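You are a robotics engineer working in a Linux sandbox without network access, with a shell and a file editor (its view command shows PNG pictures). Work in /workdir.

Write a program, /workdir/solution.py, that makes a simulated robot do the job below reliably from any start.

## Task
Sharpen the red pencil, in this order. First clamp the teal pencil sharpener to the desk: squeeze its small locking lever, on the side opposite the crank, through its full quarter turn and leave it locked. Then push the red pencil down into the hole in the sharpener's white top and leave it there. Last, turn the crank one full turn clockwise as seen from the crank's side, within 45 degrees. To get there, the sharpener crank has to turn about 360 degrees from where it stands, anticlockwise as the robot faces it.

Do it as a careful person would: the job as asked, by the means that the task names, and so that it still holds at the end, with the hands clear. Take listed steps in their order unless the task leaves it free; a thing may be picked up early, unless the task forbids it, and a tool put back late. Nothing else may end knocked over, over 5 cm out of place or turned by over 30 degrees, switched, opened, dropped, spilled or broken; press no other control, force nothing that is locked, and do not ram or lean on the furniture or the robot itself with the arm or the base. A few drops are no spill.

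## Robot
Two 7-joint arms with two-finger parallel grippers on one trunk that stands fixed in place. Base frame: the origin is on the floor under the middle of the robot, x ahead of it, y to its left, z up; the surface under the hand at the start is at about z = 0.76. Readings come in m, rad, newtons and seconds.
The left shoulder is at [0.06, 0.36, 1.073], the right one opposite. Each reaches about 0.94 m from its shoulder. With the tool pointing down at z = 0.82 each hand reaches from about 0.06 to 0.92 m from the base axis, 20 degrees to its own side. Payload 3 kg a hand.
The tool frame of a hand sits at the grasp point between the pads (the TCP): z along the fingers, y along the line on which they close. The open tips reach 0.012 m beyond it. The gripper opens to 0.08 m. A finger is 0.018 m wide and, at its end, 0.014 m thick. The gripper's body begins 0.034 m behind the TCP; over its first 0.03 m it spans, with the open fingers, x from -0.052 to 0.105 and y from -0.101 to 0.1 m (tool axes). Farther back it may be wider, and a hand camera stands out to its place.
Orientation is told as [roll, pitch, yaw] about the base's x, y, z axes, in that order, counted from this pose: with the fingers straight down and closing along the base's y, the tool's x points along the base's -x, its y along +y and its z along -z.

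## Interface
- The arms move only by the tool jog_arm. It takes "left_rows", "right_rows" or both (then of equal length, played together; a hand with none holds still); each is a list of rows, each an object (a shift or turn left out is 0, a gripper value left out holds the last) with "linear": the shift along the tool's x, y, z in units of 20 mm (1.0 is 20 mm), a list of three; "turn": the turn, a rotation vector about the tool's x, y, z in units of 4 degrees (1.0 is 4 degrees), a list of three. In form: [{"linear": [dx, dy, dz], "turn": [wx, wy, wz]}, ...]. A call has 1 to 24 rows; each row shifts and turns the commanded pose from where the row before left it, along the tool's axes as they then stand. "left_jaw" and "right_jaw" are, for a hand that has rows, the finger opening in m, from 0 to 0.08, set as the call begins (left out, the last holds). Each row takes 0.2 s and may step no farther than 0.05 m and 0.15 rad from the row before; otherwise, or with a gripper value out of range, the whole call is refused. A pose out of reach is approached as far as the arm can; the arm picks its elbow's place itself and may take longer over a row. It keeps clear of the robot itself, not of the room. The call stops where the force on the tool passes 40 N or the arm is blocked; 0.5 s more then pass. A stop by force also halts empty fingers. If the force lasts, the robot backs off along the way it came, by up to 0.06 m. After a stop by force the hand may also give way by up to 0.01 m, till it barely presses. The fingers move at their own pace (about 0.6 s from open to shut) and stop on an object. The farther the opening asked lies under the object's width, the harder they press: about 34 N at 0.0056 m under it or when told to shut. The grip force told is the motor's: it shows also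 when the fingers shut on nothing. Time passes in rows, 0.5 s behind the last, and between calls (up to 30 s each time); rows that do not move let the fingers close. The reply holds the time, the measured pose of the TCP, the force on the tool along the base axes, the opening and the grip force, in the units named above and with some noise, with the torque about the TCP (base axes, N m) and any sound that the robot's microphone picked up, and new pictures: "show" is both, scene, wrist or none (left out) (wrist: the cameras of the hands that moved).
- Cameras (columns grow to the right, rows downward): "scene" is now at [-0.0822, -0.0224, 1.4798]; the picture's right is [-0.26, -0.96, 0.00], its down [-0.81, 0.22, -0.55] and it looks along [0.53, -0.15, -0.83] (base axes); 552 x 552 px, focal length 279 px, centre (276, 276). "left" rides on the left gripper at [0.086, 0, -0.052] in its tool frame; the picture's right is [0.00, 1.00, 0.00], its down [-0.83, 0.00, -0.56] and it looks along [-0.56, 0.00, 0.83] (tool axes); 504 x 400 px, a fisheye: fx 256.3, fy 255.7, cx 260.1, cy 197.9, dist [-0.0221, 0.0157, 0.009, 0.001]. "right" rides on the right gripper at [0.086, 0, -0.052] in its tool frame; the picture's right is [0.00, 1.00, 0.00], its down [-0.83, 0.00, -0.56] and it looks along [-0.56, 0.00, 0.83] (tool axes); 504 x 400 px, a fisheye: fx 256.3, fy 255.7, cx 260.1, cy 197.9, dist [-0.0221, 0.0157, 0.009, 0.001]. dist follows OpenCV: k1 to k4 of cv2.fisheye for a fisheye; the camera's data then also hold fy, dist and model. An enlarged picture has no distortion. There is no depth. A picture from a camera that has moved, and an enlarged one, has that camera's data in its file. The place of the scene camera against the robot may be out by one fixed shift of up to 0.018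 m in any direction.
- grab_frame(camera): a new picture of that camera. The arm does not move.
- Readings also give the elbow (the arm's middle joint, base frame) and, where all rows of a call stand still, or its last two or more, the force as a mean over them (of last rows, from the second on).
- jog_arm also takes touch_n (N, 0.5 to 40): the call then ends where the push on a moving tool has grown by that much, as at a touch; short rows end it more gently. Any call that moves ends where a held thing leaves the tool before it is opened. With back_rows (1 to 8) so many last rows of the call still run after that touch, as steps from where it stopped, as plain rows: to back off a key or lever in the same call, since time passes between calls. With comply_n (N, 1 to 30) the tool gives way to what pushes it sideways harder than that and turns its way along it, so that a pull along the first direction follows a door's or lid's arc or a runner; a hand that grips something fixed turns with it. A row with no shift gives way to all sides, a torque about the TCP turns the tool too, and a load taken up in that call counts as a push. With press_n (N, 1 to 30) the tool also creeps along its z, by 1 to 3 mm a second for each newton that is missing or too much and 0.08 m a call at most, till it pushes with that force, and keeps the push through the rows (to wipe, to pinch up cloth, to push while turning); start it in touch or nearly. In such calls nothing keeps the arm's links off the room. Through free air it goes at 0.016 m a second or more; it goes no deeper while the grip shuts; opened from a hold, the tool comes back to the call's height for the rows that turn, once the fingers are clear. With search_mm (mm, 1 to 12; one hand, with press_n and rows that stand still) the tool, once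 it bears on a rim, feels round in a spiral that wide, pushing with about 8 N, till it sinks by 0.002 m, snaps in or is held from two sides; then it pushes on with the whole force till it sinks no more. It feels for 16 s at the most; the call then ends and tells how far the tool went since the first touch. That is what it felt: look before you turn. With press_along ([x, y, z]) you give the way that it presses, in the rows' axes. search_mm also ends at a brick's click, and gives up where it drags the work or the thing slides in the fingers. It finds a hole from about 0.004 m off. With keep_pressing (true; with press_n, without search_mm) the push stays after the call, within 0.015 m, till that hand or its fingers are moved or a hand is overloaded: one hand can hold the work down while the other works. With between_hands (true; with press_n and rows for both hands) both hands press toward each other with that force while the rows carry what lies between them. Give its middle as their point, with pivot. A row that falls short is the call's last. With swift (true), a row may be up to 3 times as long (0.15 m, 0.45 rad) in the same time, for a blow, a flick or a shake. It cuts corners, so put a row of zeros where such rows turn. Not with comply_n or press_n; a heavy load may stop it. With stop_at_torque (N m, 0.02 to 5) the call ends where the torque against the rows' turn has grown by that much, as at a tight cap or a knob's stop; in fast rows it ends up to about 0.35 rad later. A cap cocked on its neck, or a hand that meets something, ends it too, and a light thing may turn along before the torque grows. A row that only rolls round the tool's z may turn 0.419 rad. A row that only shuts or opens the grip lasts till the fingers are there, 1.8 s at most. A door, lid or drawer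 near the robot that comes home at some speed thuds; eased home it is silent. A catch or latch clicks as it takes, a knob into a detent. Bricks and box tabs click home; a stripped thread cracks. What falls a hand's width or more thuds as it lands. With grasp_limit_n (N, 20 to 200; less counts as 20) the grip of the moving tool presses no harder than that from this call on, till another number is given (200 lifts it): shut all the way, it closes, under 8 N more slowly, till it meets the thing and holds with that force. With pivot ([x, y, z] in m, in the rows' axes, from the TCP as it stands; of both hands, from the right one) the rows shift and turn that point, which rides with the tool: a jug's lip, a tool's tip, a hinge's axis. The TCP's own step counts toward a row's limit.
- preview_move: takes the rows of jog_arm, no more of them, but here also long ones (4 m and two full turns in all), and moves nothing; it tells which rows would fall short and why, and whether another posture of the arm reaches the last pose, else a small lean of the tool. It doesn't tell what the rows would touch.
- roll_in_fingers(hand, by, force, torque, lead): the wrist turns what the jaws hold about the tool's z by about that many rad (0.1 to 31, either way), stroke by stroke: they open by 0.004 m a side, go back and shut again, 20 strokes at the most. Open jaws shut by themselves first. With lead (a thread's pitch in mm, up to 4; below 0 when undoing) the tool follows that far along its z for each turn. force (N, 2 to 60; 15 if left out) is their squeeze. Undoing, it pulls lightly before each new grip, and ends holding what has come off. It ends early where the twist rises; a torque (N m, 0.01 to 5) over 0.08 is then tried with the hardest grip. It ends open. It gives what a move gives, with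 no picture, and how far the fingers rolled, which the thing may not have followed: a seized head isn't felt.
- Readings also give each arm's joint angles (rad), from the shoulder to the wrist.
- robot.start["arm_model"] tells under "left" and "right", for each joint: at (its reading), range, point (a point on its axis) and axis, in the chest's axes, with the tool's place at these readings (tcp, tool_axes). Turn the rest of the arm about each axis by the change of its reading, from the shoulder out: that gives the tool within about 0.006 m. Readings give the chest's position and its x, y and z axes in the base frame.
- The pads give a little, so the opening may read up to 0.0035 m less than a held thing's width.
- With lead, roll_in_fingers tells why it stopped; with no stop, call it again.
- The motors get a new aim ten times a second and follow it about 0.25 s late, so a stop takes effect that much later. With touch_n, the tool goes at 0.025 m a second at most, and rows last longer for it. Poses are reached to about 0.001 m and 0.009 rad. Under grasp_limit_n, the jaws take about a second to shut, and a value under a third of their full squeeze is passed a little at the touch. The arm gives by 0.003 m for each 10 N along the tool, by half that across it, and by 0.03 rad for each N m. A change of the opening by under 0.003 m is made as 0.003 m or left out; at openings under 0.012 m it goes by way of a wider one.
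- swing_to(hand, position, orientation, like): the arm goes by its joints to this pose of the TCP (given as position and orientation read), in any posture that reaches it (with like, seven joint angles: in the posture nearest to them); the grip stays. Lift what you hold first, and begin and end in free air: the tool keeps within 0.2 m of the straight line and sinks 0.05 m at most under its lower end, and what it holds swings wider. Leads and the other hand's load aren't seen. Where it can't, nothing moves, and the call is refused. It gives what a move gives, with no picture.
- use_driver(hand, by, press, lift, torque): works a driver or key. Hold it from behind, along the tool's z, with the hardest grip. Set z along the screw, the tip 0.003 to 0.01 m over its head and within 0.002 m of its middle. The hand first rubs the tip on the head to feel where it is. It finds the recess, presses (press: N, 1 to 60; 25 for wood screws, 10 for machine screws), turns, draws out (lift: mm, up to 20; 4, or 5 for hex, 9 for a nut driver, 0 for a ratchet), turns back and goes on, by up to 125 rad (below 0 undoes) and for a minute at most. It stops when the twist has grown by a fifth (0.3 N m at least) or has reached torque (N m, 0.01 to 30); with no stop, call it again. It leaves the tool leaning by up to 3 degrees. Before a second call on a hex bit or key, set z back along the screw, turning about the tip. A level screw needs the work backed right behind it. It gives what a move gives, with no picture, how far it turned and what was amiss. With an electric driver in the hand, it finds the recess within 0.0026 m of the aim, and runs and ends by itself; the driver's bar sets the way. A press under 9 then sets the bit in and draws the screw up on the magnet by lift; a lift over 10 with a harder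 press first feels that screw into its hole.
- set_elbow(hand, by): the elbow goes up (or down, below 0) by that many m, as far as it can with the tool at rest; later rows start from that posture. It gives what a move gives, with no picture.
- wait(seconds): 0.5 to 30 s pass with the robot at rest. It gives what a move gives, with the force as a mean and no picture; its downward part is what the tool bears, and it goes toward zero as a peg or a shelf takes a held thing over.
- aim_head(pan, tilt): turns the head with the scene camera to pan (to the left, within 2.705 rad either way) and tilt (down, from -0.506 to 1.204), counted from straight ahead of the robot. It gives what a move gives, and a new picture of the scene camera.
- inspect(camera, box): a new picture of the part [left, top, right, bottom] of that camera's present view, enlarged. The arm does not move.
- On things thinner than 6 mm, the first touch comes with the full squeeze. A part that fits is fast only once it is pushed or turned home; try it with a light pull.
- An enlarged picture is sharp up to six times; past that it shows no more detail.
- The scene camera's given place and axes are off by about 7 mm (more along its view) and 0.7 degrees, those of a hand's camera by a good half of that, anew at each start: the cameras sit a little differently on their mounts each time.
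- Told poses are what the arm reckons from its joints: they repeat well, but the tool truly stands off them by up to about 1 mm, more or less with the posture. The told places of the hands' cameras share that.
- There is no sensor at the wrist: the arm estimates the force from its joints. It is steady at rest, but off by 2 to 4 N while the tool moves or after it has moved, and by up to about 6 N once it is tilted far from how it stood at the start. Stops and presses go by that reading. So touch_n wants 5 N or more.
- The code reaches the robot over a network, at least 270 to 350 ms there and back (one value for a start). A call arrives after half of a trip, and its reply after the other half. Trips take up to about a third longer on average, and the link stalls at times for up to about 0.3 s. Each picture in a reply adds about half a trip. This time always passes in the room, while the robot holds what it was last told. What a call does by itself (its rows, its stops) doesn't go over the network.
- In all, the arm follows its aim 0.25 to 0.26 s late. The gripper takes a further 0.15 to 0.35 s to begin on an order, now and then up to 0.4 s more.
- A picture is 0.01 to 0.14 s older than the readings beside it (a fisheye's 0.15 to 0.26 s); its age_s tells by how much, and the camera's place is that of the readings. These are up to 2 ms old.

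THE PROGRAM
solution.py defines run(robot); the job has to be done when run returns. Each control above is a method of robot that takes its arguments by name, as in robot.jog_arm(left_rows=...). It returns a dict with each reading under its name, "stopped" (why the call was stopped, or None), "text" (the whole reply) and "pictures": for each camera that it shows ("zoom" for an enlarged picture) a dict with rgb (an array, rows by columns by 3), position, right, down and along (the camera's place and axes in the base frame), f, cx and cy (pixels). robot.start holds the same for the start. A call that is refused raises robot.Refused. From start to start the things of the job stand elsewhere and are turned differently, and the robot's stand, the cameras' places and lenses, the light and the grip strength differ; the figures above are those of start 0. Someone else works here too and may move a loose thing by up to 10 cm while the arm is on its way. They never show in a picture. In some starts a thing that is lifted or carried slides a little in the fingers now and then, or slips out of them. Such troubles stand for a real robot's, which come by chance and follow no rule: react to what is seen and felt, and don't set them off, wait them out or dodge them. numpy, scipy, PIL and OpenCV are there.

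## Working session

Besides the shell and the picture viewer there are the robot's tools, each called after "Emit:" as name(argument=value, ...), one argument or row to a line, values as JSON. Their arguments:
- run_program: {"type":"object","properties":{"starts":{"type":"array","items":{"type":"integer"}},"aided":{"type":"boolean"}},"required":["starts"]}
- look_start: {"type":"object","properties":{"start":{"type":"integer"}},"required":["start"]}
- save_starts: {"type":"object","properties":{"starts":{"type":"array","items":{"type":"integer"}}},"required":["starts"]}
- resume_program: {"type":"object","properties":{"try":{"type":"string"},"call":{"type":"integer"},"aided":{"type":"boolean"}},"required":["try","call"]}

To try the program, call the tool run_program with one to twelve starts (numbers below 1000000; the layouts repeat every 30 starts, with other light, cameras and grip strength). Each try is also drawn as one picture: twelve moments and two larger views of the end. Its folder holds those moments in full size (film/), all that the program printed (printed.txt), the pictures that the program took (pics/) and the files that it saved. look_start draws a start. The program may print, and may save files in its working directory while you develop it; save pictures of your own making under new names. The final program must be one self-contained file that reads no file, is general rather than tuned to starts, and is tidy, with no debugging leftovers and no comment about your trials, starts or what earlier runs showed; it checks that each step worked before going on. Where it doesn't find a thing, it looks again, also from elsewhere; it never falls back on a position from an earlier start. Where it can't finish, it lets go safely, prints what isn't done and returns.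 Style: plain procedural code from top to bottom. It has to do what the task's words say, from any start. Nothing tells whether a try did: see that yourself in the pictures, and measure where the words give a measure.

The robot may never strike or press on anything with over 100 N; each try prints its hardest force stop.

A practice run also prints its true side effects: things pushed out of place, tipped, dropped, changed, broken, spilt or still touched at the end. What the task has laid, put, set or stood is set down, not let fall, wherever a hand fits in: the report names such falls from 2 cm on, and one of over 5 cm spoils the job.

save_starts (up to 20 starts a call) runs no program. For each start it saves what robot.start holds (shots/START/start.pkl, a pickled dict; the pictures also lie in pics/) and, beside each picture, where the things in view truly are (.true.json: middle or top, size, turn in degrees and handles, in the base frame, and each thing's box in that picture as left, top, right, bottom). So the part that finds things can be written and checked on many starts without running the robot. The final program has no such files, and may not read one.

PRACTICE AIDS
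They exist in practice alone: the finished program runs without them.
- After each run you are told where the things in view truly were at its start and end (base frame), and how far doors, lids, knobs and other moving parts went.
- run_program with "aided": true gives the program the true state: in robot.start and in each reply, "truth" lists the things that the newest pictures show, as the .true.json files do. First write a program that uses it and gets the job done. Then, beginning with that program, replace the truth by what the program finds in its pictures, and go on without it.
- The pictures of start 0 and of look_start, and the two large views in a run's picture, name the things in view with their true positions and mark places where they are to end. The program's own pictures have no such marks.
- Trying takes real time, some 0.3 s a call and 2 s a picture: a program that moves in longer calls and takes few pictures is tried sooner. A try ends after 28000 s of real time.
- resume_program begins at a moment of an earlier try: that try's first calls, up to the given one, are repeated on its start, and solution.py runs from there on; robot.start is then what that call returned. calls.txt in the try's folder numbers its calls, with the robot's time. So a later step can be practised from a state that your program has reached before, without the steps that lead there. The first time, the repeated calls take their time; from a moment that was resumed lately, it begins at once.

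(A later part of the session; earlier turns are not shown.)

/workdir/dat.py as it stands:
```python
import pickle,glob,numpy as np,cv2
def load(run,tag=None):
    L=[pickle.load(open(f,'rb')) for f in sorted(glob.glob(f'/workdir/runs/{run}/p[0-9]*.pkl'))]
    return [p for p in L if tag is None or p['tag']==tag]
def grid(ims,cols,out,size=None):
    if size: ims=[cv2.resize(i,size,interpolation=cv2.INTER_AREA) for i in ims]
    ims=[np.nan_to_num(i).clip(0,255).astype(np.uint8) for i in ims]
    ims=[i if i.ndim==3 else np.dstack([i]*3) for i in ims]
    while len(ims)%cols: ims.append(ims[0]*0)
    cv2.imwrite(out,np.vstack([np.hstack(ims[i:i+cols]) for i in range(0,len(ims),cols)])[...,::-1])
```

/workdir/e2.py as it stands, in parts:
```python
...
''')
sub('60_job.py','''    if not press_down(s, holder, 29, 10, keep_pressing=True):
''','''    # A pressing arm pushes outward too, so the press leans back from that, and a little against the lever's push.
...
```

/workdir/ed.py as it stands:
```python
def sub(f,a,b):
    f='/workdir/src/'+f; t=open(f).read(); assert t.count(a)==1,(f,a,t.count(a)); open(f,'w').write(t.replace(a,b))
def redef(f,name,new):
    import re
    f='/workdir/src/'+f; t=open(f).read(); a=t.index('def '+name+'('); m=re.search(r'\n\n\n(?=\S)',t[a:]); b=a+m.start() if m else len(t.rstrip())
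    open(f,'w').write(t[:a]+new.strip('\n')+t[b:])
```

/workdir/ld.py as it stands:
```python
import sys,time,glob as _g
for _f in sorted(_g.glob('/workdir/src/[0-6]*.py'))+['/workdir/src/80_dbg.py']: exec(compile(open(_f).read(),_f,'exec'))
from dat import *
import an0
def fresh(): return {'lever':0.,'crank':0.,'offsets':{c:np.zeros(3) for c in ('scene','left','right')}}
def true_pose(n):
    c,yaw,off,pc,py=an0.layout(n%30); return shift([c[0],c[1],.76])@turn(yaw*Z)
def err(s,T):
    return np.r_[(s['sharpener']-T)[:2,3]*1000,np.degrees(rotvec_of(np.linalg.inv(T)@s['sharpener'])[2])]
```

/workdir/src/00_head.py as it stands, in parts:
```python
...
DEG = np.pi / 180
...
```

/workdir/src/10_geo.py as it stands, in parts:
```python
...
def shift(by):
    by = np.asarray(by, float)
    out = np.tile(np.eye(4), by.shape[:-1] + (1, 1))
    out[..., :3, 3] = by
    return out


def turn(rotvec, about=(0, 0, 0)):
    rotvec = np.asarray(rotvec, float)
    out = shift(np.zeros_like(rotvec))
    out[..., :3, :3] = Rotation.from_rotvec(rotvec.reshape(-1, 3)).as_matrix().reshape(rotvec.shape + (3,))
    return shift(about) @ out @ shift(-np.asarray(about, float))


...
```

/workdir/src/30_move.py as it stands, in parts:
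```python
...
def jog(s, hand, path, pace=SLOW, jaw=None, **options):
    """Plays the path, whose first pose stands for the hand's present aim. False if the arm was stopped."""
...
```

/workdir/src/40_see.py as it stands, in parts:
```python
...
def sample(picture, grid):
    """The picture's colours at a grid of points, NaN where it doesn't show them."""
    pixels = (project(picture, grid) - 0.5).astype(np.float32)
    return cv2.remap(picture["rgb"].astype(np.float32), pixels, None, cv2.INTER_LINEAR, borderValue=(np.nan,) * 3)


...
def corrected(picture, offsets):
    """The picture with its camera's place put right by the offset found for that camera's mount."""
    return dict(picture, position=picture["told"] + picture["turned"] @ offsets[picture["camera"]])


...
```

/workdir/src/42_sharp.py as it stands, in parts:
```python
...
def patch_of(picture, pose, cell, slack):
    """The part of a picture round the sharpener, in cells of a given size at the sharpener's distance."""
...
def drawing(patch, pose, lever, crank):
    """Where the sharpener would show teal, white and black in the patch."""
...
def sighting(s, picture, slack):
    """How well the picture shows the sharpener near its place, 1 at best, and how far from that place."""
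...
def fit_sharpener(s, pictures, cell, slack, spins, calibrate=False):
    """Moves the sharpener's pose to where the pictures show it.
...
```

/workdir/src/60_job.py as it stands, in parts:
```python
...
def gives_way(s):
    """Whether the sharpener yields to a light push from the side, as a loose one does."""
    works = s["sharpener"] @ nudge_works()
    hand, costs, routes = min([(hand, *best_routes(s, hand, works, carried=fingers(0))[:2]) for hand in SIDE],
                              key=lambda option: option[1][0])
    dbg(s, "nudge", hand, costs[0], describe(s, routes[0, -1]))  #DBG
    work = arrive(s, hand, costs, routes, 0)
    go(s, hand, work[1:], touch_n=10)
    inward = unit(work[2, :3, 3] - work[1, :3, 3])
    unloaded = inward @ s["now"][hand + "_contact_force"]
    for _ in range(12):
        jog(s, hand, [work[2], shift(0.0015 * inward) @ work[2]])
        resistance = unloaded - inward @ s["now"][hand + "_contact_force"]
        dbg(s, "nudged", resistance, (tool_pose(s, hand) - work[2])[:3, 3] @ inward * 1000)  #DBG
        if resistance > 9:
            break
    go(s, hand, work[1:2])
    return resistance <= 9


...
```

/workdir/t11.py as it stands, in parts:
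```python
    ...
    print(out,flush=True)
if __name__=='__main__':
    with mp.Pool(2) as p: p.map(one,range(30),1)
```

Emit:
run_program(
  starts=[2,111,93,120,16,29],
  aided=true,
)

```text
start 2: the program ran to its end; ended at 103 s after 50 calls; force stops 0; side effects: none; picture: runs/029_start2/film.png
truly, at the start (base frame, m): suction lever middle [0.631, 0.045, 0.803], turned to 0.0 degrees (shut 0.0, open 90.0); coloured pencil middle [0.328, -0.179, 0.763], turned 156.0 degrees; sharpener hole top [0.637, 0.089, 0.845], turned 173.0 degrees; sharpener crank middle [0.644, 0.141, 0.851], turned to 0.0 degrees (shut 0.0, open 360.0); pencil sharpener middle [0.637, 0.089, 0.82], turned 173.0 degrees; rubber stamp middle [0.67, -0.22, 0.799], turned -78.0 degrees; dial middle [0.74, -0.11, 0.808], turned to 0.0 degrees (shut 0.0, open 355.0); scribbled card middle [0.6, 0.31, 0.76], its own corners [[0.544, 0.359, 0.76], [0.583, 0.238, 0.76], [0.656, 0.261, 0.76], [0.617, 0.382, 0.76]], 100% lying open; reading timer middle [0.74, -0.11, 0.777], turned -90.0 degrees; reading record card middle [0.56, -0.295, 0.76], turned -90.0 degrees
truly, at the end (base frame, m): suction lever middle [0.659, 0.045, 0.782], turned to 90.0 degrees (shut 0.0, open 90.0); coloured pencil middle [0.328, -0.179, 0.763], turned 156.0 degrees; sharpener hole top [0.64, 0.09, 0.845], turned 177.0 degrees; sharpener crank middle [0.642, 0.142, 0.851], turned to 0.0 degrees (shut 0.0, open 360.0); coloured pencil middle [0.38, -0.451, 0.763], turned 90.0 degrees; coloured pencil middle [0.45, -0.401, 0.763], turned 90.0 degrees; the mystery of the old mill cover middle [0.462, 0.518, 0.804], turned to -0.0 degrees (shut 0.0, open 178.0); paperback book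 middle [0.462, 0.518, 0.799], turned -49.0 degrees; hattie and the kite cover middle [0.46, 0.516, 0.794], turned to -0.0 degrees (shut 0.0, open 178.0); notepad middle [0.56, -0.44, 0.764], turned -88.0 degrees; paperback book middle [0.46, 0.516, 0.787], turned -49.0 degrees; paperback book middle [0.46, 0.516, 0.778], turned -49.0 degrees; felt board eraser middle [0.555, -0.56, 0.776], turned 8.0 degrees; puzzle club cover middle [0.459, 0.515, 0.775], turned to -0.0 degrees (shut 0.0, open 178.0); paperback book middle [0.459, 0.515, 0.772], turned -48.0 degrees; the lilac summer cover middle [0.458, 0.514, 0.769], turned to -0.0 degrees (shut 0.0, open 178.0)
truly, parts that move: suction lever turns from 0 (shut) to 90 (open) degrees: 0 at the start, 0 to 90 on the way, 90 at the end; sharpener crank turns from 0 (shut) to 360 (open) degrees: 0 at the start, 0 to 0 on the way, 0 at the end; dial turns from 0 (shut) to 355 (open) degrees: 0 at the start, 0 to 0 on the way, 0 at the end; the mystery of the old mill cover turns from 0 (shut) to 178 (open) degrees: -0 at the start, -0 to -0 on the way, -0 at the end; hattie and the kite cover turns from 0 (shut) to 178 (open) degrees: -0 at the start, -0 to -0 on the way, -0 at the end; puzzle club cover turns from 0 (shut) to 178 (open) degrees: -0 at the start, -0 to -0 on the way, -0 at the end; the lilac summer cover turns from 0 (shut) to 178 (open) degrees: -0 at the start, -0 to -0 on the way, -0 at the end; ink pad lid turns from 0 (shut) to 180 (open) degrees: 180 at the start, 180 to 180 on the way, 180 at the end
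6 true [637.  89.] 173 0
6 true [637.  89.] 173 0
35 free [-1.1, -2.3, -0.9] [-0.99  0.12]
38 holding [2.1, -3.7, 28.4] [0.0, -0.0, ([0.637, 0.089, 0.82], 173.0, 0)]
43 pushed 0.6 [-6.6, -0.8, 7.5] [0.03 0.53 3.86] [8.0, -4.5, 27.1]
54 pressed True [-3.6, -3.4, 18.3] [ 2.83 -1.77 -1.84] [90.0, 0.0, ([0.64, 0.091, 0.82], 177.0, 0)]
72 true [640.  91.] 177 90
72 nudge left 0.7656 z[-0.38  0.32 -0.87] yaw-133
84 nudged -0.424 1.159
85 nudged -0.4971 2.729
86 nudged -0.6968 4.147
87 nudged -0.9696 5.555
88 nudged -0.8332 7.042
89 nudged 1.52 7.334
90 nudged 3.645 7.612
91 nudged 6.233 7.68
92 nudged 8.825 7.749
93 nudged 11.27 7.744
102 true [640.  90.] 177 90
Not done: putting the pencil in, turning the crank (end).

start 111: the program ran to its end; ended at 101 s after 49 calls; force stops 0; side effects: none; picture: runs/029_start111/film.png
truly, at the start (base frame, m): suction lever middle [0.688, 0.111, 0.803], turned to 0.0 degrees (shut 0.0, open 90.0); coloured pencil middle [0.335, -0.021, 0.763], turned 86.0 degrees; sharpener hole top [0.643, 0.109, 0.845], turned -87.0 degrees; sharpener crank middle [0.591, 0.107, 0.851], turned to 0.0 degrees (shut 0.0, open 360.0); the mystery of the old mill cover middle [0.462, 0.468, 0.804], turned to -0.0 degrees (shut 0.0, open 178.0); paperback book middle [0.462, 0.468, 0.799], turned -49.0 degrees; hattie and the kite cover middle [0.46, 0.466, 0.794], turned to -0.0 degrees (shut 0.0, open 178.0); paperback book middle [0.46, 0.466, 0.787], turned -49.0 degrees; scribbled card middle [0.6, 0.26, 0.76], its own corners [[0.544, 0.309, 0.76], [0.583, 0.188, 0.76], [0.656, 0.211, 0.76], [0.617, 0.332, 0.76]], 100% lying open; paperback book middle [0.46, 0.466, 0.778], turned -49.0 degrees; tied bunch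 of flowers middle [0.326, 0.658, 0.993], turned 0.0 degrees; puzzle club cover middle [0.459, 0.465, 0.775], turned to -0.0 degrees (shut 0.0, open 178.0); paperback book middle [0.459, 0.465, 0.772], turned -48.0 degrees; pencil sharpener middle [0.643, 0.109, 0.82], turned -87.0 degrees; the lilac summer cover middle [0.458, 0.464, 0.769], turned to -0.0 degrees (shut 0.0, open 178.0); paperback book middle [0.457, 0.464, 0.764], turned -49.0 degrees
truly, at the end (base frame, m): suction lever middle [0.686, 0.133, 0.782], turned to 90.0 degrees (shut 0.0, open 90.0); coloured pencil middle [0.335, -0.021, 0.763], turned 86.0 degrees; sharpener hole top [0.643, 0.11, 0.845], turned -87.0 degrees; sharpener crank middle [0.591, 0.106, 0.851], turned to -0.0 degrees (shut 0.0, open 360.0); the mystery of the old mill cover middle [0.462, 0.468, 0.804], turned to -0.0 degrees (shut 0.0, open 178.0); coloured pencil middle [0.45, -0.451, 0.763], turned 90.0 degrees; coloured pencil middle [0.38, -0.501, 0.763], turned 90.0 degrees; paperback book middle [0.462, 0.468, 0.799], turned -49.0 degrees; hattie and the kite cover middle [0.46, 0.466, 0.794], turned to -0.0 degrees (shut 0.0, open 178.0); tied bunch of flowers middle [0.326, 0.658, 0.993], turned 0.0 degrees; paperback book middle [0.46, 0.466, 0.787], turned -49.0 degrees; paperback book middle [0.46, 0.466, 0.778], turned -49.0 degrees; puzzle club cover middle [0.459, 0.465, 0.775], turned to -0.0 degrees (shut 0.0, open 178.0); paperback book middle [0.459, 0.465, 0.772], turned -48.0 degrees; the lilac summer cover middle [0.458, 0.464, 0.769], turned to -0.0 degrees (shut 0.0, open 178.0); paperback book middle [0.457, 0.464, 0.764], turned -49.0 degrees
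truly, parts that move: suction lever turns from 0 (shut) to 90 (open) degrees: 0 at the start, 0 to 90 on the way, 90 at the end; sharpener crank turns from 0 (shut) to 360 (open) degrees: 0 at the start, 0 to 0 on the way, -0 at the end; the mystery of the old mill cover turns from 0 (shut) to 178 (open) degrees: -0 at the start, -0 to -0 on the way, -0 at the end; hattie and the kite cover turns from 0 (shut) to 178 (open) degrees: -0 at the start, -0 to -0 on the way, -0 at the end; puzzle club cover turns from 0 (shut) to 178 (open) degrees: -0 at the start, -0 to -0 on the way, -0 at the end; the lilac summer cover turns from 0 (shut) to 178 (open) degrees: -0 at the start, -0 to -0 on the way, -0 at the end; dial turns from 0 (shut) to 355 (open) degrees: 0 at the start, 0 to 0 on the way, 0 at the end
6 true [643. 109.] -87 0
6 true [643. 109.] -87 0
33 free [0.3, 1.2, 0.1] [ 0.05 -1.  ]
36 holding [0.8, 5.8, 29.3] [0.0, 0.0, ([0.643, 0.109, 0.82], -87.0, 0)]
42 pushed 2.8 [1.7, -2.9, 6.1] [-0.13 -3.57  2.93] [1.6, 5.5, 28.4]
51 pressed True [-7.0, -1.6, 20.7] [-0.23 -1.97 -1.77] [90.0, -0.0, ([0.643, 0.11, 0.82], -87.0, 0)]
70 true [643. 110.] -87 90
70 nudge left 0.7656 z[ 0.38  0.32 -0.87] yaw-137
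83 nudged -1.434 1.262
84 nudged 0.06237 3.329
85 nudged -0.498 4.591
86 nudged -1.795 6.219
87 nudged -0.1373 7.213
88 nudged 1.642 7.427
89 nudged 3.567 7.71
90 nudged 6.141 7.851
91 nudged 8.651 7.637
92 nudged 11.16 7.71
101 true [643. 110.] -87 90
Not done: putting the pencil in, turning the crank (end).

start 93: the program ran to its end; ended at 96 s after 47 calls; force stops 0; side effects: none; picture: runs/029_start93/film.png
truly, at the start (base frame, m): suction lever middle [0.627, -0.045, 0.803], turned to 0.0 degrees (shut 0.0, open 90.0); coloured pencil middle [0.39, 0.052, 0.763], turned -156.0 degrees; sharpener hole top [0.658, -0.013, 0.845], turned 136.0 degrees; sharpener crank middle [0.694, 0.024, 0.851], turned to 0.0 degrees (shut 0.0, open 360.0); scribbled card middle [0.65, 0.21, 0.76], its own corners [[0.594, 0.259, 0.76], [0.633, 0.138, 0.76], [0.706, 0.161, 0.76], [0.667, 0.282, 0.76]], 100% lying open; pencil sharpener middle [0.658, -0.013, 0.82], turned 136.0 degrees; shavings tray middle [0.666, -0.021, 0.789], turned 136.0 degrees; rubber stamp middle [0.72, -0.32, 0.799], turned -78.0 degrees; the mystery of the old mill cover middle [0.512, 0.418, 0.804], turned to -0.0 degrees (shut 0.0, open 178.0); reading record card middle [0.61, -0.395, 0.76], turned -90.0 degrees; paperback book middle [0.512, 0.418, 0.799], turned -49.0 degrees; hattie and the kite cover middle [0.51, 0.416, 0.794], turned to -0.0 degrees (shut 0.0, open 178.0); paperback book middle [0.51, 0.416, 0.787], turned -49.0 degrees; dial middle [0.79, -0.21, 0.808], turned to 0.0 degrees (shut 0.0, open 355.0); paperback book middle [0.51, 0.416, 0.778], turned -49.0 degrees; puzzle club cover middle [0.509, 0.415, 0.775], turned to -0.0 degrees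 (shut 0.0, open 178.0)
truly, at the end (base frame, m): suction lever middle [0.642, -0.06, 0.782], turned to 90.0 degrees (shut 0.0, open 90.0); coloured pencil middle [0.39, 0.052, 0.763], turned -156.0 degrees; sharpener hole top [0.658, -0.013, 0.845], turned 135.0 degrees; sharpener crank middle [0.694, 0.024, 0.851], turned to -0.0 degrees (shut 0.0, open 360.0); tied bunch of flowers middle [0.376, 0.608, 0.993], turned 0.0 degrees; the mystery of the old mill cover middle [0.512, 0.418, 0.804], turned to -0.0 degrees (shut 0.0, open 178.0); paperback book middle [0.512, 0.418, 0.799], turned -49.0 degrees; hattie and the kite cover middle [0.51, 0.416, 0.794], turned to -0.0 degrees (shut 0.0, open 178.0); paperback book middle [0.51, 0.416, 0.787], turned -49.0 degrees; paperback book middle [0.51, 0.416, 0.778], turned -49.0 degrees; puzzle club cover middle [0.509, 0.415, 0.775], turned to -0.0 degrees (shut 0.0, open 178.0); paperback book middle [0.509, 0.415, 0.772], turned -48.0 degrees; the lilac summer cover middle [0.508, 0.414, 0.769], turned to -0.0 degrees (shut 0.0, open 178.0); coloured pencil middle [0.43, -0.551, 0.763], turned 90.0 degrees; coloured pencil middle [0.5, -0.501, 0.763], turned 90.0 degrees; paperback book middle [0.507, 0.414, 0.764], turned -49.0 degrees
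truly, parts that move: suction lever turns from 0 (shut) to 90 (open) degrees: 0 at the start, 0 to 90 on the way, 90 at the end; sharpener crank turns from 0 (shut) to 360 (open) degrees: 0 at the start, 0 to 0 on the way, -0 at the end; the mystery of the old mill cover turns from 0 (shut) to 178 (open) degrees: -0 at the start, -0 to -0 on the way, -0 at the end; hattie and the kite cover turns from 0 (shut) to 178 (open) degrees: -0 at the start, -0 to -0 on the way, -0 at the end; dial turns from 0 (shut) to 355 (open) degrees: 0 at the start, 0 to 0 on the way, 0 at the end; puzzle club cover turns from 0 (shut) to 178 (open) degrees: -0 at the start, -0 to -0 on the way, -0 at the end; the lilac summer cover turns from 0 (shut) to 178 (open) degrees: -0 at the start, -0 to -0 on the way, -0 at the end; ink pad lid turns from 0 (shut) to 180 (open) degrees: 180 at the start, 180 to 180 on the way, 180 at the end
6 true [658. -13.] 136 0
6 true [658. -13.] 136 0
34 free [-0.8, -1.4, -0.5] [-0.72  0.69]
36 holding [4.2, -4.8, 29.2] [0.0, 0.0, ([0.658, -0.013, 0.82], 136.0, 0)]
42 pushed -1.2 [-4.4, 2.7, 2.8] [-2.02  2.68  1.86] [4.4, -5.1, 29.2]
50 pressed True [-5.4, -2.4, 15.9] [-0.22 -0.12 -0.44] [90.0, -0.0, ([0.658, -0.013, 0.82], 136.0, 0)]
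68 true [658. -13.] 136 90
68 nudge left 0.7656 z[-0.38 -0.32 -0.87] yaw-94
79 nudged -0.1925 1.403
80 nudged -0.2135 3.69
81 nudged -0.3272 4.681
82 nudged -0.4479 6.177
83 nudged 2.389 6.662
84 nudged 5.185 6.854
85 nudged 6.38 6.947
86 nudged 8.546 6.947
87 nudged 12.51 7.047
96 true [658. -13.] 135 90
Not done: putting the pencil in, turning the crank (end).

start 120: the program ran to its end; ended at 158 s after 59 calls; force stops 0; side effects: none; picture: runs/029_start120/film.png
truly, at the start (base frame, m): suction lever middle [0.575, -0.057, 0.803], turned to 0.0 degrees (shut 0.0, open 90.0); coloured pencil middle [0.407, 0.075, 0.763], turned -155.0 degrees; sharpener hole top [0.617, -0.072, 0.845], turned 71.0 degrees; sharpener crank middle [0.666, -0.089, 0.851], turned to 0.0 degrees (shut 0.0, open 360.0); desk lamp middle [0.865, 0.025, 0.988], turned -20.0 degrees; reading record card middle [0.56, -0.345, 0.76], turned -90.0 degrees; notepad middle [0.56, -0.49, 0.764], turned -88.0 degrees; coloured pencil middle [0.45, -0.451, 0.763], turned 90.0 degrees; music box lid middle [0.699, -0.6, 0.85], turned to -0.0 degrees (shut 0.0, open 100.0); rubber stamp middle [0.67, -0.27, 0.799], turned -78.0 degrees; scribbled card middle [0.6, 0.26, 0.76], its own corners [[0.544, 0.309, 0.76], [0.583, 0.188, 0.76], [0.656, 0.211, 0.76], [0.617, 0.332, 0.76]], 100% lying open; coin middle [0.68, -0.46, 0.761], turned 0.0 degrees; pencil sharpener middle [0.617, -0.072, 0.82], turned 71.0 degrees; winding key middle [0.628, -0.6, 0.796], turned to -0.0 degrees (shut 0.0, open 1440.0); ink pad middle [0.734, -0.37, 0.767], turned 0.0 degrees; coin middle [0.72, -0.485, 0.761], turned 30.0 degrees
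truly, at the end (base frame, m): suction lever middle [0.535, -0.091, 0.782], turned to 90.0 degrees (shut 0.0, open 90.0); coloured pencil middle [0.407, 0.075, 0.763], turned -155.0 degrees; sharpener hole top [0.581, -0.072, 0.845], turned 87.0 degrees; sharpener crank middle [0.633, -0.075, 0.851], turned to -0.2 degrees (shut 0.0, open 360.0); the mystery of the old mill cover middle [0.462, 0.468, 0.804], turned to -0.0 degrees (shut 0.0, open 178.0); coloured pencil middle [0.45, -0.451, 0.763], turned 90.0 degrees; coloured pencil middle [0.38, -0.501, 0.763], turned 90.0 degrees; paperback book middle [0.462, 0.468, 0.799], turned -49.0 degrees; hattie and the kite cover middle [0.46, 0.466, 0.794], turned to -0.0 degrees (shut 0.0, open 178.0); tied bunch of flowers middle [0.326, 0.658, 0.993], turned 0.0 degrees; paperback book middle [0.46, 0.466, 0.787], turned -49.0 degrees; paperback book middle [0.46, 0.466, 0.778], turned -49.0 degrees; puzzle club cover middle [0.459, 0.465, 0.775], turned to -0.0 degrees (shut 0.0, open 178.0); paperback book middle [0.459, 0.465, 0.772], turned -48.0 degrees; the lilac summer cover middle [0.458, 0.464, 0.769], turned to -0.0 degrees (shut 0.0, open 178.0); paperback book middle [0.457, 0.464, 0.764], turned -49.0 degrees
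truly, parts that move: suction lever turns from 0 (shut) to 90 (open) degrees: 0 at the start, 0 to 90 on the way, 90 at the end; sharpener crank turns from 0 (shut) to 360 (open) degrees: 0 at the start, -0.2 to 0 on the way, -0.2 at the end; music box lid turns from 0 (shut) to 100 (open) degrees: -0 at the start, -0 to -0 on the way, -0 at the end; winding key turns from 0 (shut) to 1440 (open) degrees: -0 at the start, -0 to -0 on the way, -0 at the end; the mystery of the old mill cover turns from 0 (shut) to 178 (open) degrees: -0 at the start, -0 to -0 on the way, -0 at the end; hattie and the kite cover turns from 0 (shut) to 178 (open) degrees: -0 at the start, -0 to -0 on the way, -0 at the end; puzzle club cover turns from 0 (shut) to 178 (open) degrees: -0 at the start, -0 to -0 on the way, -0 at the end; the lilac summer cover turns from 0 (shut) to 178 (open) degrees: -0 at the start, -0 to -0 on the way, -0 at the end
7 true [617. -72.] 71 0
7 true [617. -72.] 71 0
7 move left 0.7224 z[ 0.26 -0.   -0.97] yaw161
58 moved [-1.1, 1.5, 4.0] [0.0, -0.1, ([0.581, -0.072, 0.82], 87.0, 0)]
71 true [581. -72.] 87 0
93 free [0.6, 0.7, 1.8] [0.05 1.  ]
96 holding [-4.6, -7.0, 29.9] [0.0, -0.1, ([0.581, -0.072, 0.82], 87.0, 0)]
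102 pushed -1.4 [0.1, 2.1, 2.1] [-0.26  0.2   1.56] [-4.2, -6.5, 29.7]
110 pressed True [-1.3, 6.6, 18.9] [ 0.44  0.1  -0.24] [90.0, -0.1, ([0.581, -0.072, 0.82], 87.0, 0)]
128 true [581. -72.] 87 90
128 nudge left 0.7656 z[-0.35 -0.61 -0.71] yaw-123
141 nudged 0.1928 1.511
142 nudged 0.3562 3.171
143 nudged 0.7167 4.362
144 nudged 3.035 4.672
145 nudged 4.415 5.062
146 nudged 6.515 5.175
147 nudged 8.283 5.343
148 nudged 10.95 5.515
157 true [581. -72.] 87 90
Not done: putting the pencil in, turning the crank (end).

start 16: the program ran to its end; ended at 100 s after 44 calls; force stops 0; side effects: none; picture: runs/029_start16/film.png
truly, at the start (base frame, m): suction lever middle [0.606, -0.05, 0.803], turned to 0.0 degrees (shut 0.0, open 90.0); coloured pencil middle [0.328, -0.098, 0.763], turned 119.0 degrees; sharpener hole top [0.596, -0.006, 0.845], turned -167.0 degrees; sharpener crank middle [0.584, 0.045, 0.851], turned to 0.0 degrees (shut 0.0, open 360.0); rubber stamp middle [0.67, -0.32, 0.799], turned -78.0 degrees; dial middle [0.74, -0.21, 0.808], turned to 0.0 degrees (shut 0.0, open 355.0); reading timer middle [0.74, -0.21, 0.777], turned -90.0 degrees; pencil sharpener middle [0.596, -0.006, 0.82], turned -167.0 degrees; reading record card middle [0.56, -0.395, 0.76], turned -90.0 degrees; ink pad middle [0.734, -0.42, 0.767], turned 0.0 degrees; scribbled card middle [0.6, 0.21, 0.76], its own corners [[0.544, 0.259, 0.76], [0.583, 0.138, 0.76], [0.656, 0.161, 0.76], [0.617, 0.282, 0.76]], 100% lying open; sponge middle [0.86, -0.23, 0.776]; ink pad lid middle [0.81, -0.42, 0.772], turned to 180.0 degrees (shut 0.0, open 180.0); coin middle [0.68, -0.51, 0.761], turned 0.0 degrees; the mystery of the old mill cover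 middle [0.462, 0.418, 0.804], turned to -0.0 degrees (shut 0.0, open 178.0); paperback book middle [0.462, 0.418, 0.799], turned -49.0 degrees
truly, at the end (base frame, m): suction lever middle [0.626, -0.045, 0.782], turned to 90.0 degrees (shut 0.0, open 90.0); coloured pencil middle [0.328, -0.098, 0.763], turned 119.0 degrees; sharpener hole top [0.596, -0.006, 0.845], turned -167.0 degrees; sharpener crank middle [0.584, 0.045, 0.851], turned to -0.0 degrees (shut 0.0, open 360.0); tied bunch of flowers middle [0.326, 0.608, 0.993], turned 0.0 degrees; the mystery of the old mill cover middle [0.462, 0.418, 0.804], turned to -0.0 degrees (shut 0.0, open 178.0); paperback book middle [0.462, 0.418, 0.799], turned -49.0 degrees; hattie and the kite cover middle [0.46, 0.416, 0.794], turned to -0.0 degrees (shut 0.0, open 178.0); paperback book middle [0.46, 0.416, 0.787], turned -49.0 degrees; paperback book middle [0.46, 0.416, 0.778], turned -49.0 degrees; puzzle club cover middle [0.459, 0.415, 0.775], turned to -0.0 degrees (shut 0.0, open 178.0); paperback book middle [0.459, 0.415, 0.772], turned -48.0 degrees; the lilac summer cover middle [0.458, 0.414, 0.769], turned to -0.0 degrees (shut 0.0, open 178.0); coloured pencil middle [0.45, -0.501, 0.763], turned 90.0 degrees; paperback book middle [0.457, 0.414, 0.764], turned -49.0 degrees; coloured pencil middle [0.38, -0.551, 0.763], turned 90.0 degrees
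truly, parts that move: suction lever turns from 0 (shut) to 90 (open) degrees: 0 at the start, 0 to 90 on the way, 90 at the end; sharpener crank turns from 0 (shut) to 360 (open) degrees: 0 at the start, 0 to 0 on the way, -0 at the end; dial turns from 0 (shut) to 355 (open) degrees: 0 at the start, 0 to 0 on the way, 0 at the end; ink pad lid turns from 0 (shut) to 180 (open) degrees: 180 at the start, 180 to 180 on the way, 180 at the end; the mystery of the old mill cover turns from 0 (shut) to 178 (open) degrees: -0 at the start, -0 to -0 on the way, -0 at the end; hattie and the kite cover turns from 0 (shut) to 178 (open) degrees: -0 at the start, -0 to -0 on the way, -0 at the end; puzzle club cover turns from 0 (shut) to 178 (open) degrees: -0 at the start, -0 to -0 on the way, -0 at the end; the lilac summer cover turns from 0 (shut) to 178 (open) degrees: -0 at the start, -0 to -0 on the way, -0 at the end
7 true [596.  -6.] -167 0
7 true [596.  -6.] -167 0
35 free [-0.3, 0.0, 2.8] [-0.97 -0.22]
38 holding [5.0, 1.9, 29.5] [0.0, 0.0, ([0.596, -0.006, 0.82], -167.0, 0)]
43 pushed 1.6 [-2.6, -5.0, 5.8] [-0.62 -2.46  2.52] [6.3, 1.4, 26.6]
51 pressed True [-6.4, -7.5, 17.7] [ 0.18 -2.36 -0.68] [90.0, -0.0, ([0.596, -0.006, 0.82], -167.0, 0)]
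70 true [596.  -6.] -167 90
70 nudge left 0.7656 z[-0.25  0.43 -0.87] yaw-137
83 nudged 0.4388 1.515
84 nudged -0.8529 2.792
86 nudged -0.1997 4.2
87 nudged 1.701 4.932
88 nudged 5.254 5.146
89 nudged 7.457 5.219
90 nudged 9.514 5.292
99 true [596.  -6.] -167 90
Not done: putting the pencil in, turning the crank (end).

start 29: the program ran to its end; ended at 156 s after 62 calls; force stops 0; side effects: none; picture: runs/029_start29/film.png
truly, at the start (base frame, m): suction lever middle [0.604, 0.039, 0.803], turned to 0.0 degrees (shut 0.0, open 90.0); coloured pencil middle [0.406, -0.091, 0.763], turned -128.0 degrees; sharpener hole top [0.649, 0.038, 0.845], turned 89.0 degrees; sharpener crank middle [0.701, 0.037, 0.851], turned to 0.0 degrees (shut 0.0, open 360.0); pencil sharpener middle [0.649, 0.038, 0.82], turned 89.0 degrees; scribbled card middle [0.6, 0.26, 0.76], its own corners [[0.544, 0.309, 0.76], [0.583, 0.188, 0.76], [0.656, 0.211, 0.76], [0.617, 0.332, 0.76]], 100% lying open; shavings tray middle [0.649, 0.027, 0.789], turned 89.0 degrees; reading record card middle [0.56, -0.345, 0.76], turned -90.0 degrees; rubber stamp middle [0.67, -0.27, 0.799], turned -78.0 degrees; the mystery of the old mill cover middle [0.462, 0.468, 0.804], turned to -0.0 degrees (shut 0.0, open 178.0); paperback book middle [0.462, 0.468, 0.799], turned -49.0 degrees; hattie and the kite cover middle [0.46, 0.466, 0.794], turned to -0.0 degrees (shut 0.0, open 178.0); coloured pencil middle [0.45, -0.451, 0.763], turned 90.0 degrees; paperback book middle [0.46, 0.466, 0.787], turned -49.0 degrees; paperback book middle [0.46, 0.466, 0.778], turned -49.0 degrees; puzzle club cover middle [0.459, 0.465, 0.775], turned to -0.0 degrees (shut 0.0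, open 178.0)
truly, at the end (base frame, m): suction lever middle [0.566, 0.017, 0.782], turned to 90.0 degrees (shut 0.0, open 90.0); coloured pencil middle [0.406, -0.091, 0.763], turned -128.0 degrees; sharpener hole top [0.611, 0.037, 0.845], turned 89.0 degrees; sharpener crank middle [0.663, 0.036, 0.851], turned to 0.0 degrees (shut 0.0, open 360.0); the mystery of the old mill cover middle [0.462, 0.468, 0.804], turned to -0.0 degrees (shut 0.0, open 178.0); coloured pencil middle [0.45, -0.451, 0.763], turned 90.0 degrees; paperback book middle [0.462, 0.468, 0.799], turned -49.0 degrees; coloured pencil middle [0.38, -0.501, 0.763], turned 90.0 degrees; hattie and the kite cover middle [0.46, 0.466, 0.794], turned to -0.0 degrees (shut 0.0, open 178.0); tied bunch of flowers middle [0.326, 0.658, 0.993], turned 0.0 degrees; paperback book middle [0.46, 0.466, 0.787], turned -49.0 degrees; paperback book middle [0.46, 0.466, 0.778], turned -49.0 degrees; puzzle club cover middle [0.459, 0.465, 0.775], turned to -0.0 degrees (shut 0.0, open 178.0); paperback book middle [0.459, 0.465, 0.772], turned -48.0 degrees; the lilac summer cover middle [0.458, 0.464, 0.769], turned to -0.0 degrees (shut 0.0, open 178.0); paperback book middle [0.457, 0.464, 0.764], turned -49.0 degrees
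truly, parts that move: suction lever turns from 0 (shut) to 90 (open) degrees: 0 at the start, 0 to 90 on the way, 90 at the end; sharpener crank turns from 0 (shut) to 360 (open) degrees: 0 at the start, 0 to 0 on the way, 0 at the end; the mystery of the old mill cover turns from 0 (shut) to 178 (open) degrees: -0 at the start, -0 to -0 on the way, -0 at the end; hattie and the kite cover turns from 0 (shut) to 178 (open) degrees: -0 at the start, -0 to -0 on the way, -0 at the end; puzzle club cover turns from 0 (shut) to 178 (open) degrees: -0 at the start, -0 to -0 on the way, -0 at the end; the lilac summer cover turns from 0 (shut) to 178 (open) degrees: -0 at the start, -0 to -0 on the way, -0 at the end; dial turns from 0 (shut) to 355 (open) degrees: 0 at the start, 0 to 0 on the way, 0 at the end
5 true [649.  38.] 89 0
5 true [649.  38.] 89 0
5 move left 0.7223 z[ 0.26 -0.   -0.97] yaw179
52 moved [1.8, -0.1, -0.3] [0.0, 0.0, ([0.611, 0.037, 0.82], 89.0, 0)]
64 true [611.  37.] 89 0
88 free [-1.9, 0.6, -1.7] [0.02 1.  ]
91 holding [-4.2, -4.2, 30.7] [0.0, 0.0, ([0.611, 0.037, 0.82], 89.0, 0)]
97 pushed -3.1 [-9.5, 1.7, 3.2] [-3.99  2.14  3.42] [-3.6, -4.7, 30.1]
108 pressed True [-14.6, -4.0, 14.9] [-4.49  0.54 -4.68] [90.0, 0.0, ([0.611, 0.037, 0.82], 89.0, 0)]
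127 true [611.  37.] 89 90
127 nudge left 0.7656 z[-0.35 -0.61 -0.71] yaw-121
140 nudged 0.2737 1.354
141 nudged 0.2229 2.778
142 nudged -1.458 4.047
143 nudged 0.4797 5.059
144 nudged 3.43 5.264
145 nudged 4.957 5.35
146 nudged 6.947 5.419
147 nudged 9.159 5.659
156 true [611.  37.] 89 90
Not done: putting the pencil in, turning the crank (end).
```

```bash
cd /workdir && python - <<'EOF'
from ed import *
sub('60_job.py','''    for _ in range(12):
        jog(s, hand, [work[2], shift(0.0015''','''    for _ in range(14):
        jog(s, hand, [work[2], shift(0.0015''')
sub('60_job.py','if resistance > 9:','if resistance > 7:')
sub('60_job.py','return resistance <= 9','return resistance <= 7')
EOF
cat t10.py | cut -c1-260; python - <<'EOF'
import glob,pickle,collections,os
for d in sorted(glob.glob('/workdir/runs/*')):
    F=sorted(glob.glob(d+'/p[0-9]*.pkl'))
    if F:
        T=[pickle.load(open(f,'rb'))['tag'] for f in F]
        import itertools
        print(os.path.basename(d),[(k,len(list(g))) for k,g in itertools.groupby(T)])
EOF
df -h /workdir | tail -1
```

```text
from ld import *
L=load('024_start91','sharp'); P=L[6:12]
s=fresh(); s['now']={'time_s':0.}; s['sharpener']=shift([.614,-.099,.76])@turn((-56.5-90)*DEG*Z)
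fit_sharpener(s,P,0.0015,0.02,np.arange(-18,19,3),True); fit_sharpener(s,P,0.0008,0.005,np.arange(-3,4,1),True)
ims=[[],[],[]]
for p in P:
    pa=patch_of(corrected(p,s['offsets']),s['sharpener'],0.0008,0.003); c=sample(pa['picture'],pa['rays']+pa['picture']['position']); d=drawing(pa,s['sharpener'],0,0); cl=pa['classes'][3:-3,3:-3]
    print(sighting(s,p,0.003)[0],[(c[d[...,i]>0].mean(0).round(),cl[d[...,i]>0][:,i].mean().round(2),int(d[...,i].sum())) for i in range(3) if d[...,i].any()])
    for l,i in zip(ims,[c,d*255,cl*127+127]): l.append(i)
grid(sum(ims,[]),6,'v/a.png',(240,240))
015_start1 [('scene', 1), ('map', 16)]
015_start14 [('scene', 1), ('map', 16)]
016_start31 [('scene', 1), ('map', 16), ('sharp', 3), ('pencil', 1), ('sharp', 3)]
016_start36 [('scene', 1), ('map', 16), ('sharp', 3), ('pencil', 1), ('sharp', 3)]
016_start44 [('scene', 1), ('map', 16), ('sharp', 3), ('pencil', 1), ('sharp', 3)]
016_start54 [('scene', 1), ('map', 16), ('sharp', 3), ('pencil', 1), ('sharp', 3)]
016_start59 [('scene', 1), ('map', 16), ('sharp', 3), ('pencil', 1), ('sharp', 3)]
016_start68 [('scene', 1), ('map', 16), ('sharp', 3), ('pencil', 1), ('sharp', 3)]
017_start14 [('map', 18), ('sharp', 6), ('stay', 1), ('sharp', 6), ('stay', 1), ('sharp', 6), ('stay', 1), ('sharp', 6), ('stay', 1), ('sharp', 6), ('stay', 1), ('sharp', 6), ('stay', 1), ('sharp', 6), ('stay', 1), ('sharp', 6), ('stay', 1)]
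017_start2 [('map', 18), ('sharp', 6), ('stay', 2), ('sharp', 6), ('find', 2), ('hover', 1), ('hole', 6), ('find', 2), ('hover', 1), ('hole', 3), ('find', 2), ('hover', 1), ('hole', 6), ('find', 2), ('hover', 1), ('hole', 6), ('find', 2), ('hover', 1), ('hole', 3), ('find', 2), ('hover', 1), ('hole', 6)]
017_start29 [('map', 18), ('sharp', 6), ('stay', 2), ('sharp', 6), ('stay', 2), ('sharp', 6), ('find', 2), ('hover', 1), ('hole', 3), ('find', 2), ('hover', 1), ('hole', 5), ('sharp', 6), ('hole', 1)]
017_start4 [('map', 18), ('sharp', 6), ('stay', 2), ('sharp', 6), ('find', 2), ('hover', 1), ('hole', 4), ('sharp', 6), ('hole', 2)]
018_start1 [('map', 18), ('sharp', 6), ('stay', 2), ('sharp', 6), ('stay', 2), ('sharp', 6), ('stay', 2)]
018_start14 [('map', 18), ('sharp', 6), ('stay', 2), ('sharp', 6), ('stay', 2), ('sharp', 6), ('stay', 2), ('sharp', 6), ('find', 2), ('hover', 2), ('hole', 3), ('sharp', 6), ('hole', 1)]
018_start2 [('map', 18), ('sharp', 6), ('stay', 2), ('sharp', 6), ('find', 2), ('hover', 2), ('hole', 3), ('find', 2), ('hover', 2), ('hole', 3), ('find', 2), ('hover', 2), ('hole', 3), ('sharp', 6), ('hole', 1)]
018_start8 [('map', 18), ('sharp', 6), ('stay', 2), ('sharp', 6), ('stay', 2), ('sharp', 6), ('find', 2), ('hover', 2), ('hole', 3), ('sharp', 6), ('hole', 1)]
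024_start103 [('map', 18), ('sharp', 6), ('stay', 2), ('sharp', 6), ('stay', 2), ('sharp', 6), ('find', 2), ('hover', 2), ('hole', 3), ('sharp', 6), ('hole', 1)]
024_start111 [('map', 18), ('sharp', 6), ('stay', 2), ('sharp', 6), ('stay', 2), ('sharp', 6), ('stay', 2), ('sharp', 6), ('find', 2), ('hover', 2), ('hole', 3), ('find', 2), ('hover', 2), ('hole', 3), ('sharp', 6), ('hole', 1)]
024_start117 [('map', 18), ('sharp', 6), ('stay', 2), ('sharp', 6), ('stay', 2), ('sharp', 6), ('stay', 2), ('sharp', 6), ('find', 2), ('hover', 2), ('hole', 3), ('sharp', 6), ('hole', 1)]
024_start90 [('map', 18), ('sharp', 6), ('stay', 2), ('sharp', 6), ('stay', 2), ('sharp', 6), ('find', 2), ('hover', 2), ('hole', 3), ('find', 2), ('hover', 2), ('hole', 3), ('sharp', 6), ('hole', 1)]
024_start91 [('map', 18), ('sharp', 6), ('stay', 2), ('sharp', 6), ('map', 18), ('sharp', 6), ('map', 18), ('sharp', 6), ('map', 18), ('sharp', 6), ('map', 18)]
024_start93 [('map', 18), ('sharp', 6), ('stay', 2), ('sharp', 6), ('find', 3), ('hover', 2), ('hole', 3), ('sharp', 6), ('hole', 1)]
024_start95 [('map', 18), ('sharp', 6), ('stay', 2), ('sharp', 6), ('find', 2), ('hover', 2), ('hole', 3), ('sharp', 6), ('hole', 1)]
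024_start96 [('map', 18), ('sharp', 6), ('stay', 2), ('sharp', 6), ('stay', 2), ('sharp', 6), ('stay', 2), ('sharp', 6), ('find', 2), ('hover', 2), ('hole', 3), ('sharp', 6), ('hole', 1)]
/dev/vda        252G  3.5G   78G   5% /
```

```bash
cd /workdir && cat > t12.py <<'EOF'
from ld import *
import os,pickle
def tr(p,name):
    t=p['truth']; t=t['things'] if isinstance(t,dict) else t
    return [x for x in (t or []) if x['name']==name]
def sets():
    out=[]
    for d in sorted(glob.glob('/workdir/runs/0*')):
        r=os.path.basename(d)
        if r[:3] in ('015','016'): continue
        L=load(r); 
        for k,g in itertools.groupby(L,lambda p:p['tag']):
            g=list(g)
            if k=='sharp' and g[0]['truth']:
                t=[x for p in g for x in tr(p,'sharpener hole')+tr(p,'pencil sharpener')]
                if not t: continue
                T=shift([*t[0].get('top',t[0].get('centre'))[:2],.76])@turn((t[0]['yaw']-90)*DEG*Z)
                lv=[x['now'] for p in g for x in tr(p,'suction lever')]; cr=[x['now'] for p in g for x in tr(p,'sharpener crank')]
                out.append((r,g,T,lv[0]*DEG if lv else None,cr[0]*DEG if cr else None))
    return out
if __name__=='__main__':
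    S=sets(); print(len(S)); pickle.dump(S,open('v/sets.pkl','wb'))
    seen=set()
    for r,g,T,lv,cr in S:
        if r[4:] in seen: continue
        seen.add(r[4:])
        s=fresh(); s['sharpener']=T; s['lever']=lv or 0; s['crank']=cr or 0
        fit_sharpener(s,g,0.0015,0.02,np.arange(-3,4,3),True)
        print(r)
        for p in g[::2]:
            pa=patch_of(corrected(p,s['offsets']),s['sharpener'],0.001,0.003); c=sample(pa['picture'],pa['rays']+pa['picture']['position']); d=drawing(pa,s['sharpener'],s['lever'],s['crank']); cl=pa['classes'][3:-3,3:-3]
            o=''
            for i in range(3):
                m=ndimage.binary_erosion(d[...,i]>0,iterations=2)&np.isfinite(c[...,0])
                v=c[m]; v=v[np.argsort(v.max(1))]; n=len(v)
                o+=f' | {v[n//10:n//5].mean(0).round().astype(int)} {v[n*7//10:n*9//10].mean(0).round().astype(int)} {cl[m][:,i].mean():.2f}'
            print(f'  {sighting(s,p,0.003)[0]:.2f}',o)
EOF
python t12.py
```

```text
66
017_start14
  0.72  | [ 53 122 116] [104 177 171] 0.94 | [187 180 173] [233 246 253] 0.95 | [28 26 28] [47 53 64] 0.70
  0.74  | [ 58 150 144] [ 90 185 179] 0.97 | [216 213 210] [247 255 255] 0.98 | [31 28 29] [61 71 84] 0.48
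  0.81  | [ 51 122 120] [ 83 158 158] 0.95 | [216 209 211] [244 250 255] 1.00 | [18 21 23] [49 60 76] 0.52
017_start2
  0.80  | [22 88 80] [ 76 132 118] 0.95 | [174 163 154] [232 229 229] 0.96 | [18 15 16] [32 30 32] 0.87
  0.83  | [ 38 106  95] [ 54 122 111] 1.00 | [187 172 164] [229 230 234] 0.97 | [20 18 18] [43 45 52] 0.83
  0.84  | [ 53 123 113] [ 90 220 221] 1.00 | [229 219 211] [255 255 255] 0.98 | [16 18 21] [42 48 58] 0.45
017_start29
  0.83  | [ 29 100  94] [ 50 127 118] 1.00 | [197 192 187] [252 255 255] 0.99 | [17 17 17] [48 60 73] 0.54
  0.86  | [ 30 100  90] [ 50 127 120] 1.00 | [179 175 173] [246 254 255] 0.99 | [ 8 10 10] [35 45 57] 0.68
  0.85  | [ 32 102 101] [ 58 147 157] 0.98 | [175 168 171] [249 254 255] 0.97 | [ 5  8 12] [37 47 61] 0.76
017_start4
  0.81  | [26 76 61] [ 54 108  91] 0.99 | [179 161 147] [231 229 227] 0.94 | [21 15 16] [46 42 44] 0.89
  0.81  | [ 61 140 132] [ 70 155 144] 1.00 | [190 177 167] [241 240 240] 0.98 | [18 14 17] [45 43 47] 0.90
  0.72  | [33 90 84] [ 66 132 124] 0.97 | [172 152 143] [234 226 229] 0.88 | [19 12 16] [43 47 59] 0.81
018_start1
  0.57  | [32 78 69] [ 39 100  97] 0.99 | [121 111 103] [195 200 203] 0.69 | [6 5 8] [38 45 55] 0.63
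  0.63  | [24 73 64] [ 58 104  97] 0.93 | [130 114 104] [191 199 202] 0.74 | [7 4 8] [44 50 59] 0.60
  0.72  | [38 93 82] [134 245 246] 0.97 | [225 219 218] [255 255 254] 0.96 | [21 31 42] [66 76 88] 0.10
018_start8
  0.78  | [24 84 76] [ 47 117 108] 1.00 | [187 165 153] [250 245 245] 0.87 | [14 10 12] [36 39 48] 0.81
  0.66  | [ 53 106  91] [ 68 120 107] 0.96 | [169 146 130] [235 232 234] 0.75 | [11  9 11] [30 28 33] 0.90
  0.73  | [ 57 109  97] [ 71 136 132] 0.97 | [174 152 138] [245 239 238] 0.84 | [13  8  9] [55 58 66] 0.84
024_start103
  0.64  | [42 87 68] [ 71 130 115] 0.90 | [154 138 121] [231 236 234] 0.79 | [16 13 10] [45 48 53] 0.82
  0.74  | [32 84 68] [ 65 113  94] 0.92 | [159 145 131] [231 240 240] 0.90 | [16 15 11] [72 78 84] 0.53
  0.70  | [34 73 56] [ 93 206 197] 0.92 | [185 173 160] [237 237 230] 0.89 | [7 7 7] [57 65 70] 0.56
024_start111
  0.75  | [34 86 70] [ 49 116 106] 1.00 | [141 134 123] [206 214 215] 0.90 | [18 15 11] [37 40 46] 0.84
  0.87  | [ 35 110  98] [ 56 130 118] 0.97 | [168 164 155] [242 254 254] 0.98 | [18 16 12] [37 37 39] 0.92
  0.84  | [ 36 101  91] [ 59 129 120] 0.98 | [182 167 154] [252 248 243] 0.94 | [10 10  7] [51 53 60] 0.89
024_start117
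  0.86  | [ 37 100  90] [ 70 155 155] 0.99 | [197 180 175] [253 254 254] 0.99 | [10 10 14] [51 57 70] 0.71
  0.86  | [33 98 90] [ 73 131 123] 0.99 | [189 174 169] [254 254 254] 0.97 | [ 9  8 15] [37 37 48] 0.93
  0.80  | [ 46 112 107] [ 49 126 124] 1.00 | [161 149 144] [253 253 254] 0.95 | [ 4  7 13] [45 51 64] 0.76
024_start90
  0.78  | [34 91 78] [ 84 130 109] 0.97 | [172 158 147] [241 244 246] 0.85 | [20 15 12] [31 39 49] 0.70
  0.81  | [ 38 102  85] [ 63 130 117] 1.00 | [189 169 157] [241 251 254] 0.92 | [19 16 10] [58 66 75] 0.64
  0.77  | [ 66 110  97] [ 92 220 227] 0.96 | [212 210 210] [237 244 251] 0.99 | [13 11  9] [55 66 79] 0.40
024_start91
  0.51  | [37 88 72] [ 46 118 109] 0.99 | [145 125 109] [253 250 244] 0.57 | [10  8 12] [45 50 58] 0.62
  0.57  | [33 88 73] [ 80 131 115] 0.90 | [173 143 122] [255 251 245] 0.67 | [16  9 11] [59 64 71] 0.46
  0.66  | [30 78 64] [105 214 208] 0.97 | [188 181 170] [223 226 220] 0.90 | [17 23 29] [58 67 74] 0.19
024_start93
  0.78  | [31 83 67] [ 61 115  96] 0.93 | [179 157 140] [234 227 222] 0.79 | [19 15  9] [38 35 35] 1.00
  0.83  | [32 86 70] [ 80 155 146] 1.00 | [161 139 125] [226 221 218] 0.80 | [13 10  5] [43 41 41] 1.00
  0.86  | [ 46 124 111] [ 92 196 182] 0.99 | [231 211 195] [255 254 249] 0.95 | [17 15 10] [55 53 55] 0.95
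024_start95
  0.72  | [41 94 84] [ 82 140 146] 0.95 | [142 131 126] [238 249 254] 0.87 | [ 4  6 13] [43 56 76] 0.67
  0.72  | [ 63 103  91] [ 75 177 187] 0.94 | [157 143 139] [246 253 255] 0.92 | [5 4 9] [ 73  88 110] 0.22
  0.65  | [ 49 152 157] [ 96 205 215] 0.98 | [216 217 223] [246 254 255] 0.97 | [27 43 58] [ 74  90 110] -0.15
024_start96
  0.78  | [27 87 81] [ 55 112 108] 0.98 | [159 153 149] [202 208 216] 0.96 | [12 12 14] [46 54 66] 0.55
  0.81  | [41 90 85] [ 60 135 134] 1.00 | [150 144 142] [187 195 205] 0.95 | [8 7 9] [33 39 48] 0.63
  0.82  | [26 99 96] [ 50 138 136] 1.00 | [185 184 182] [225 235 243] 0.99 | [10 19 26] [36 46 58] 0.45
```

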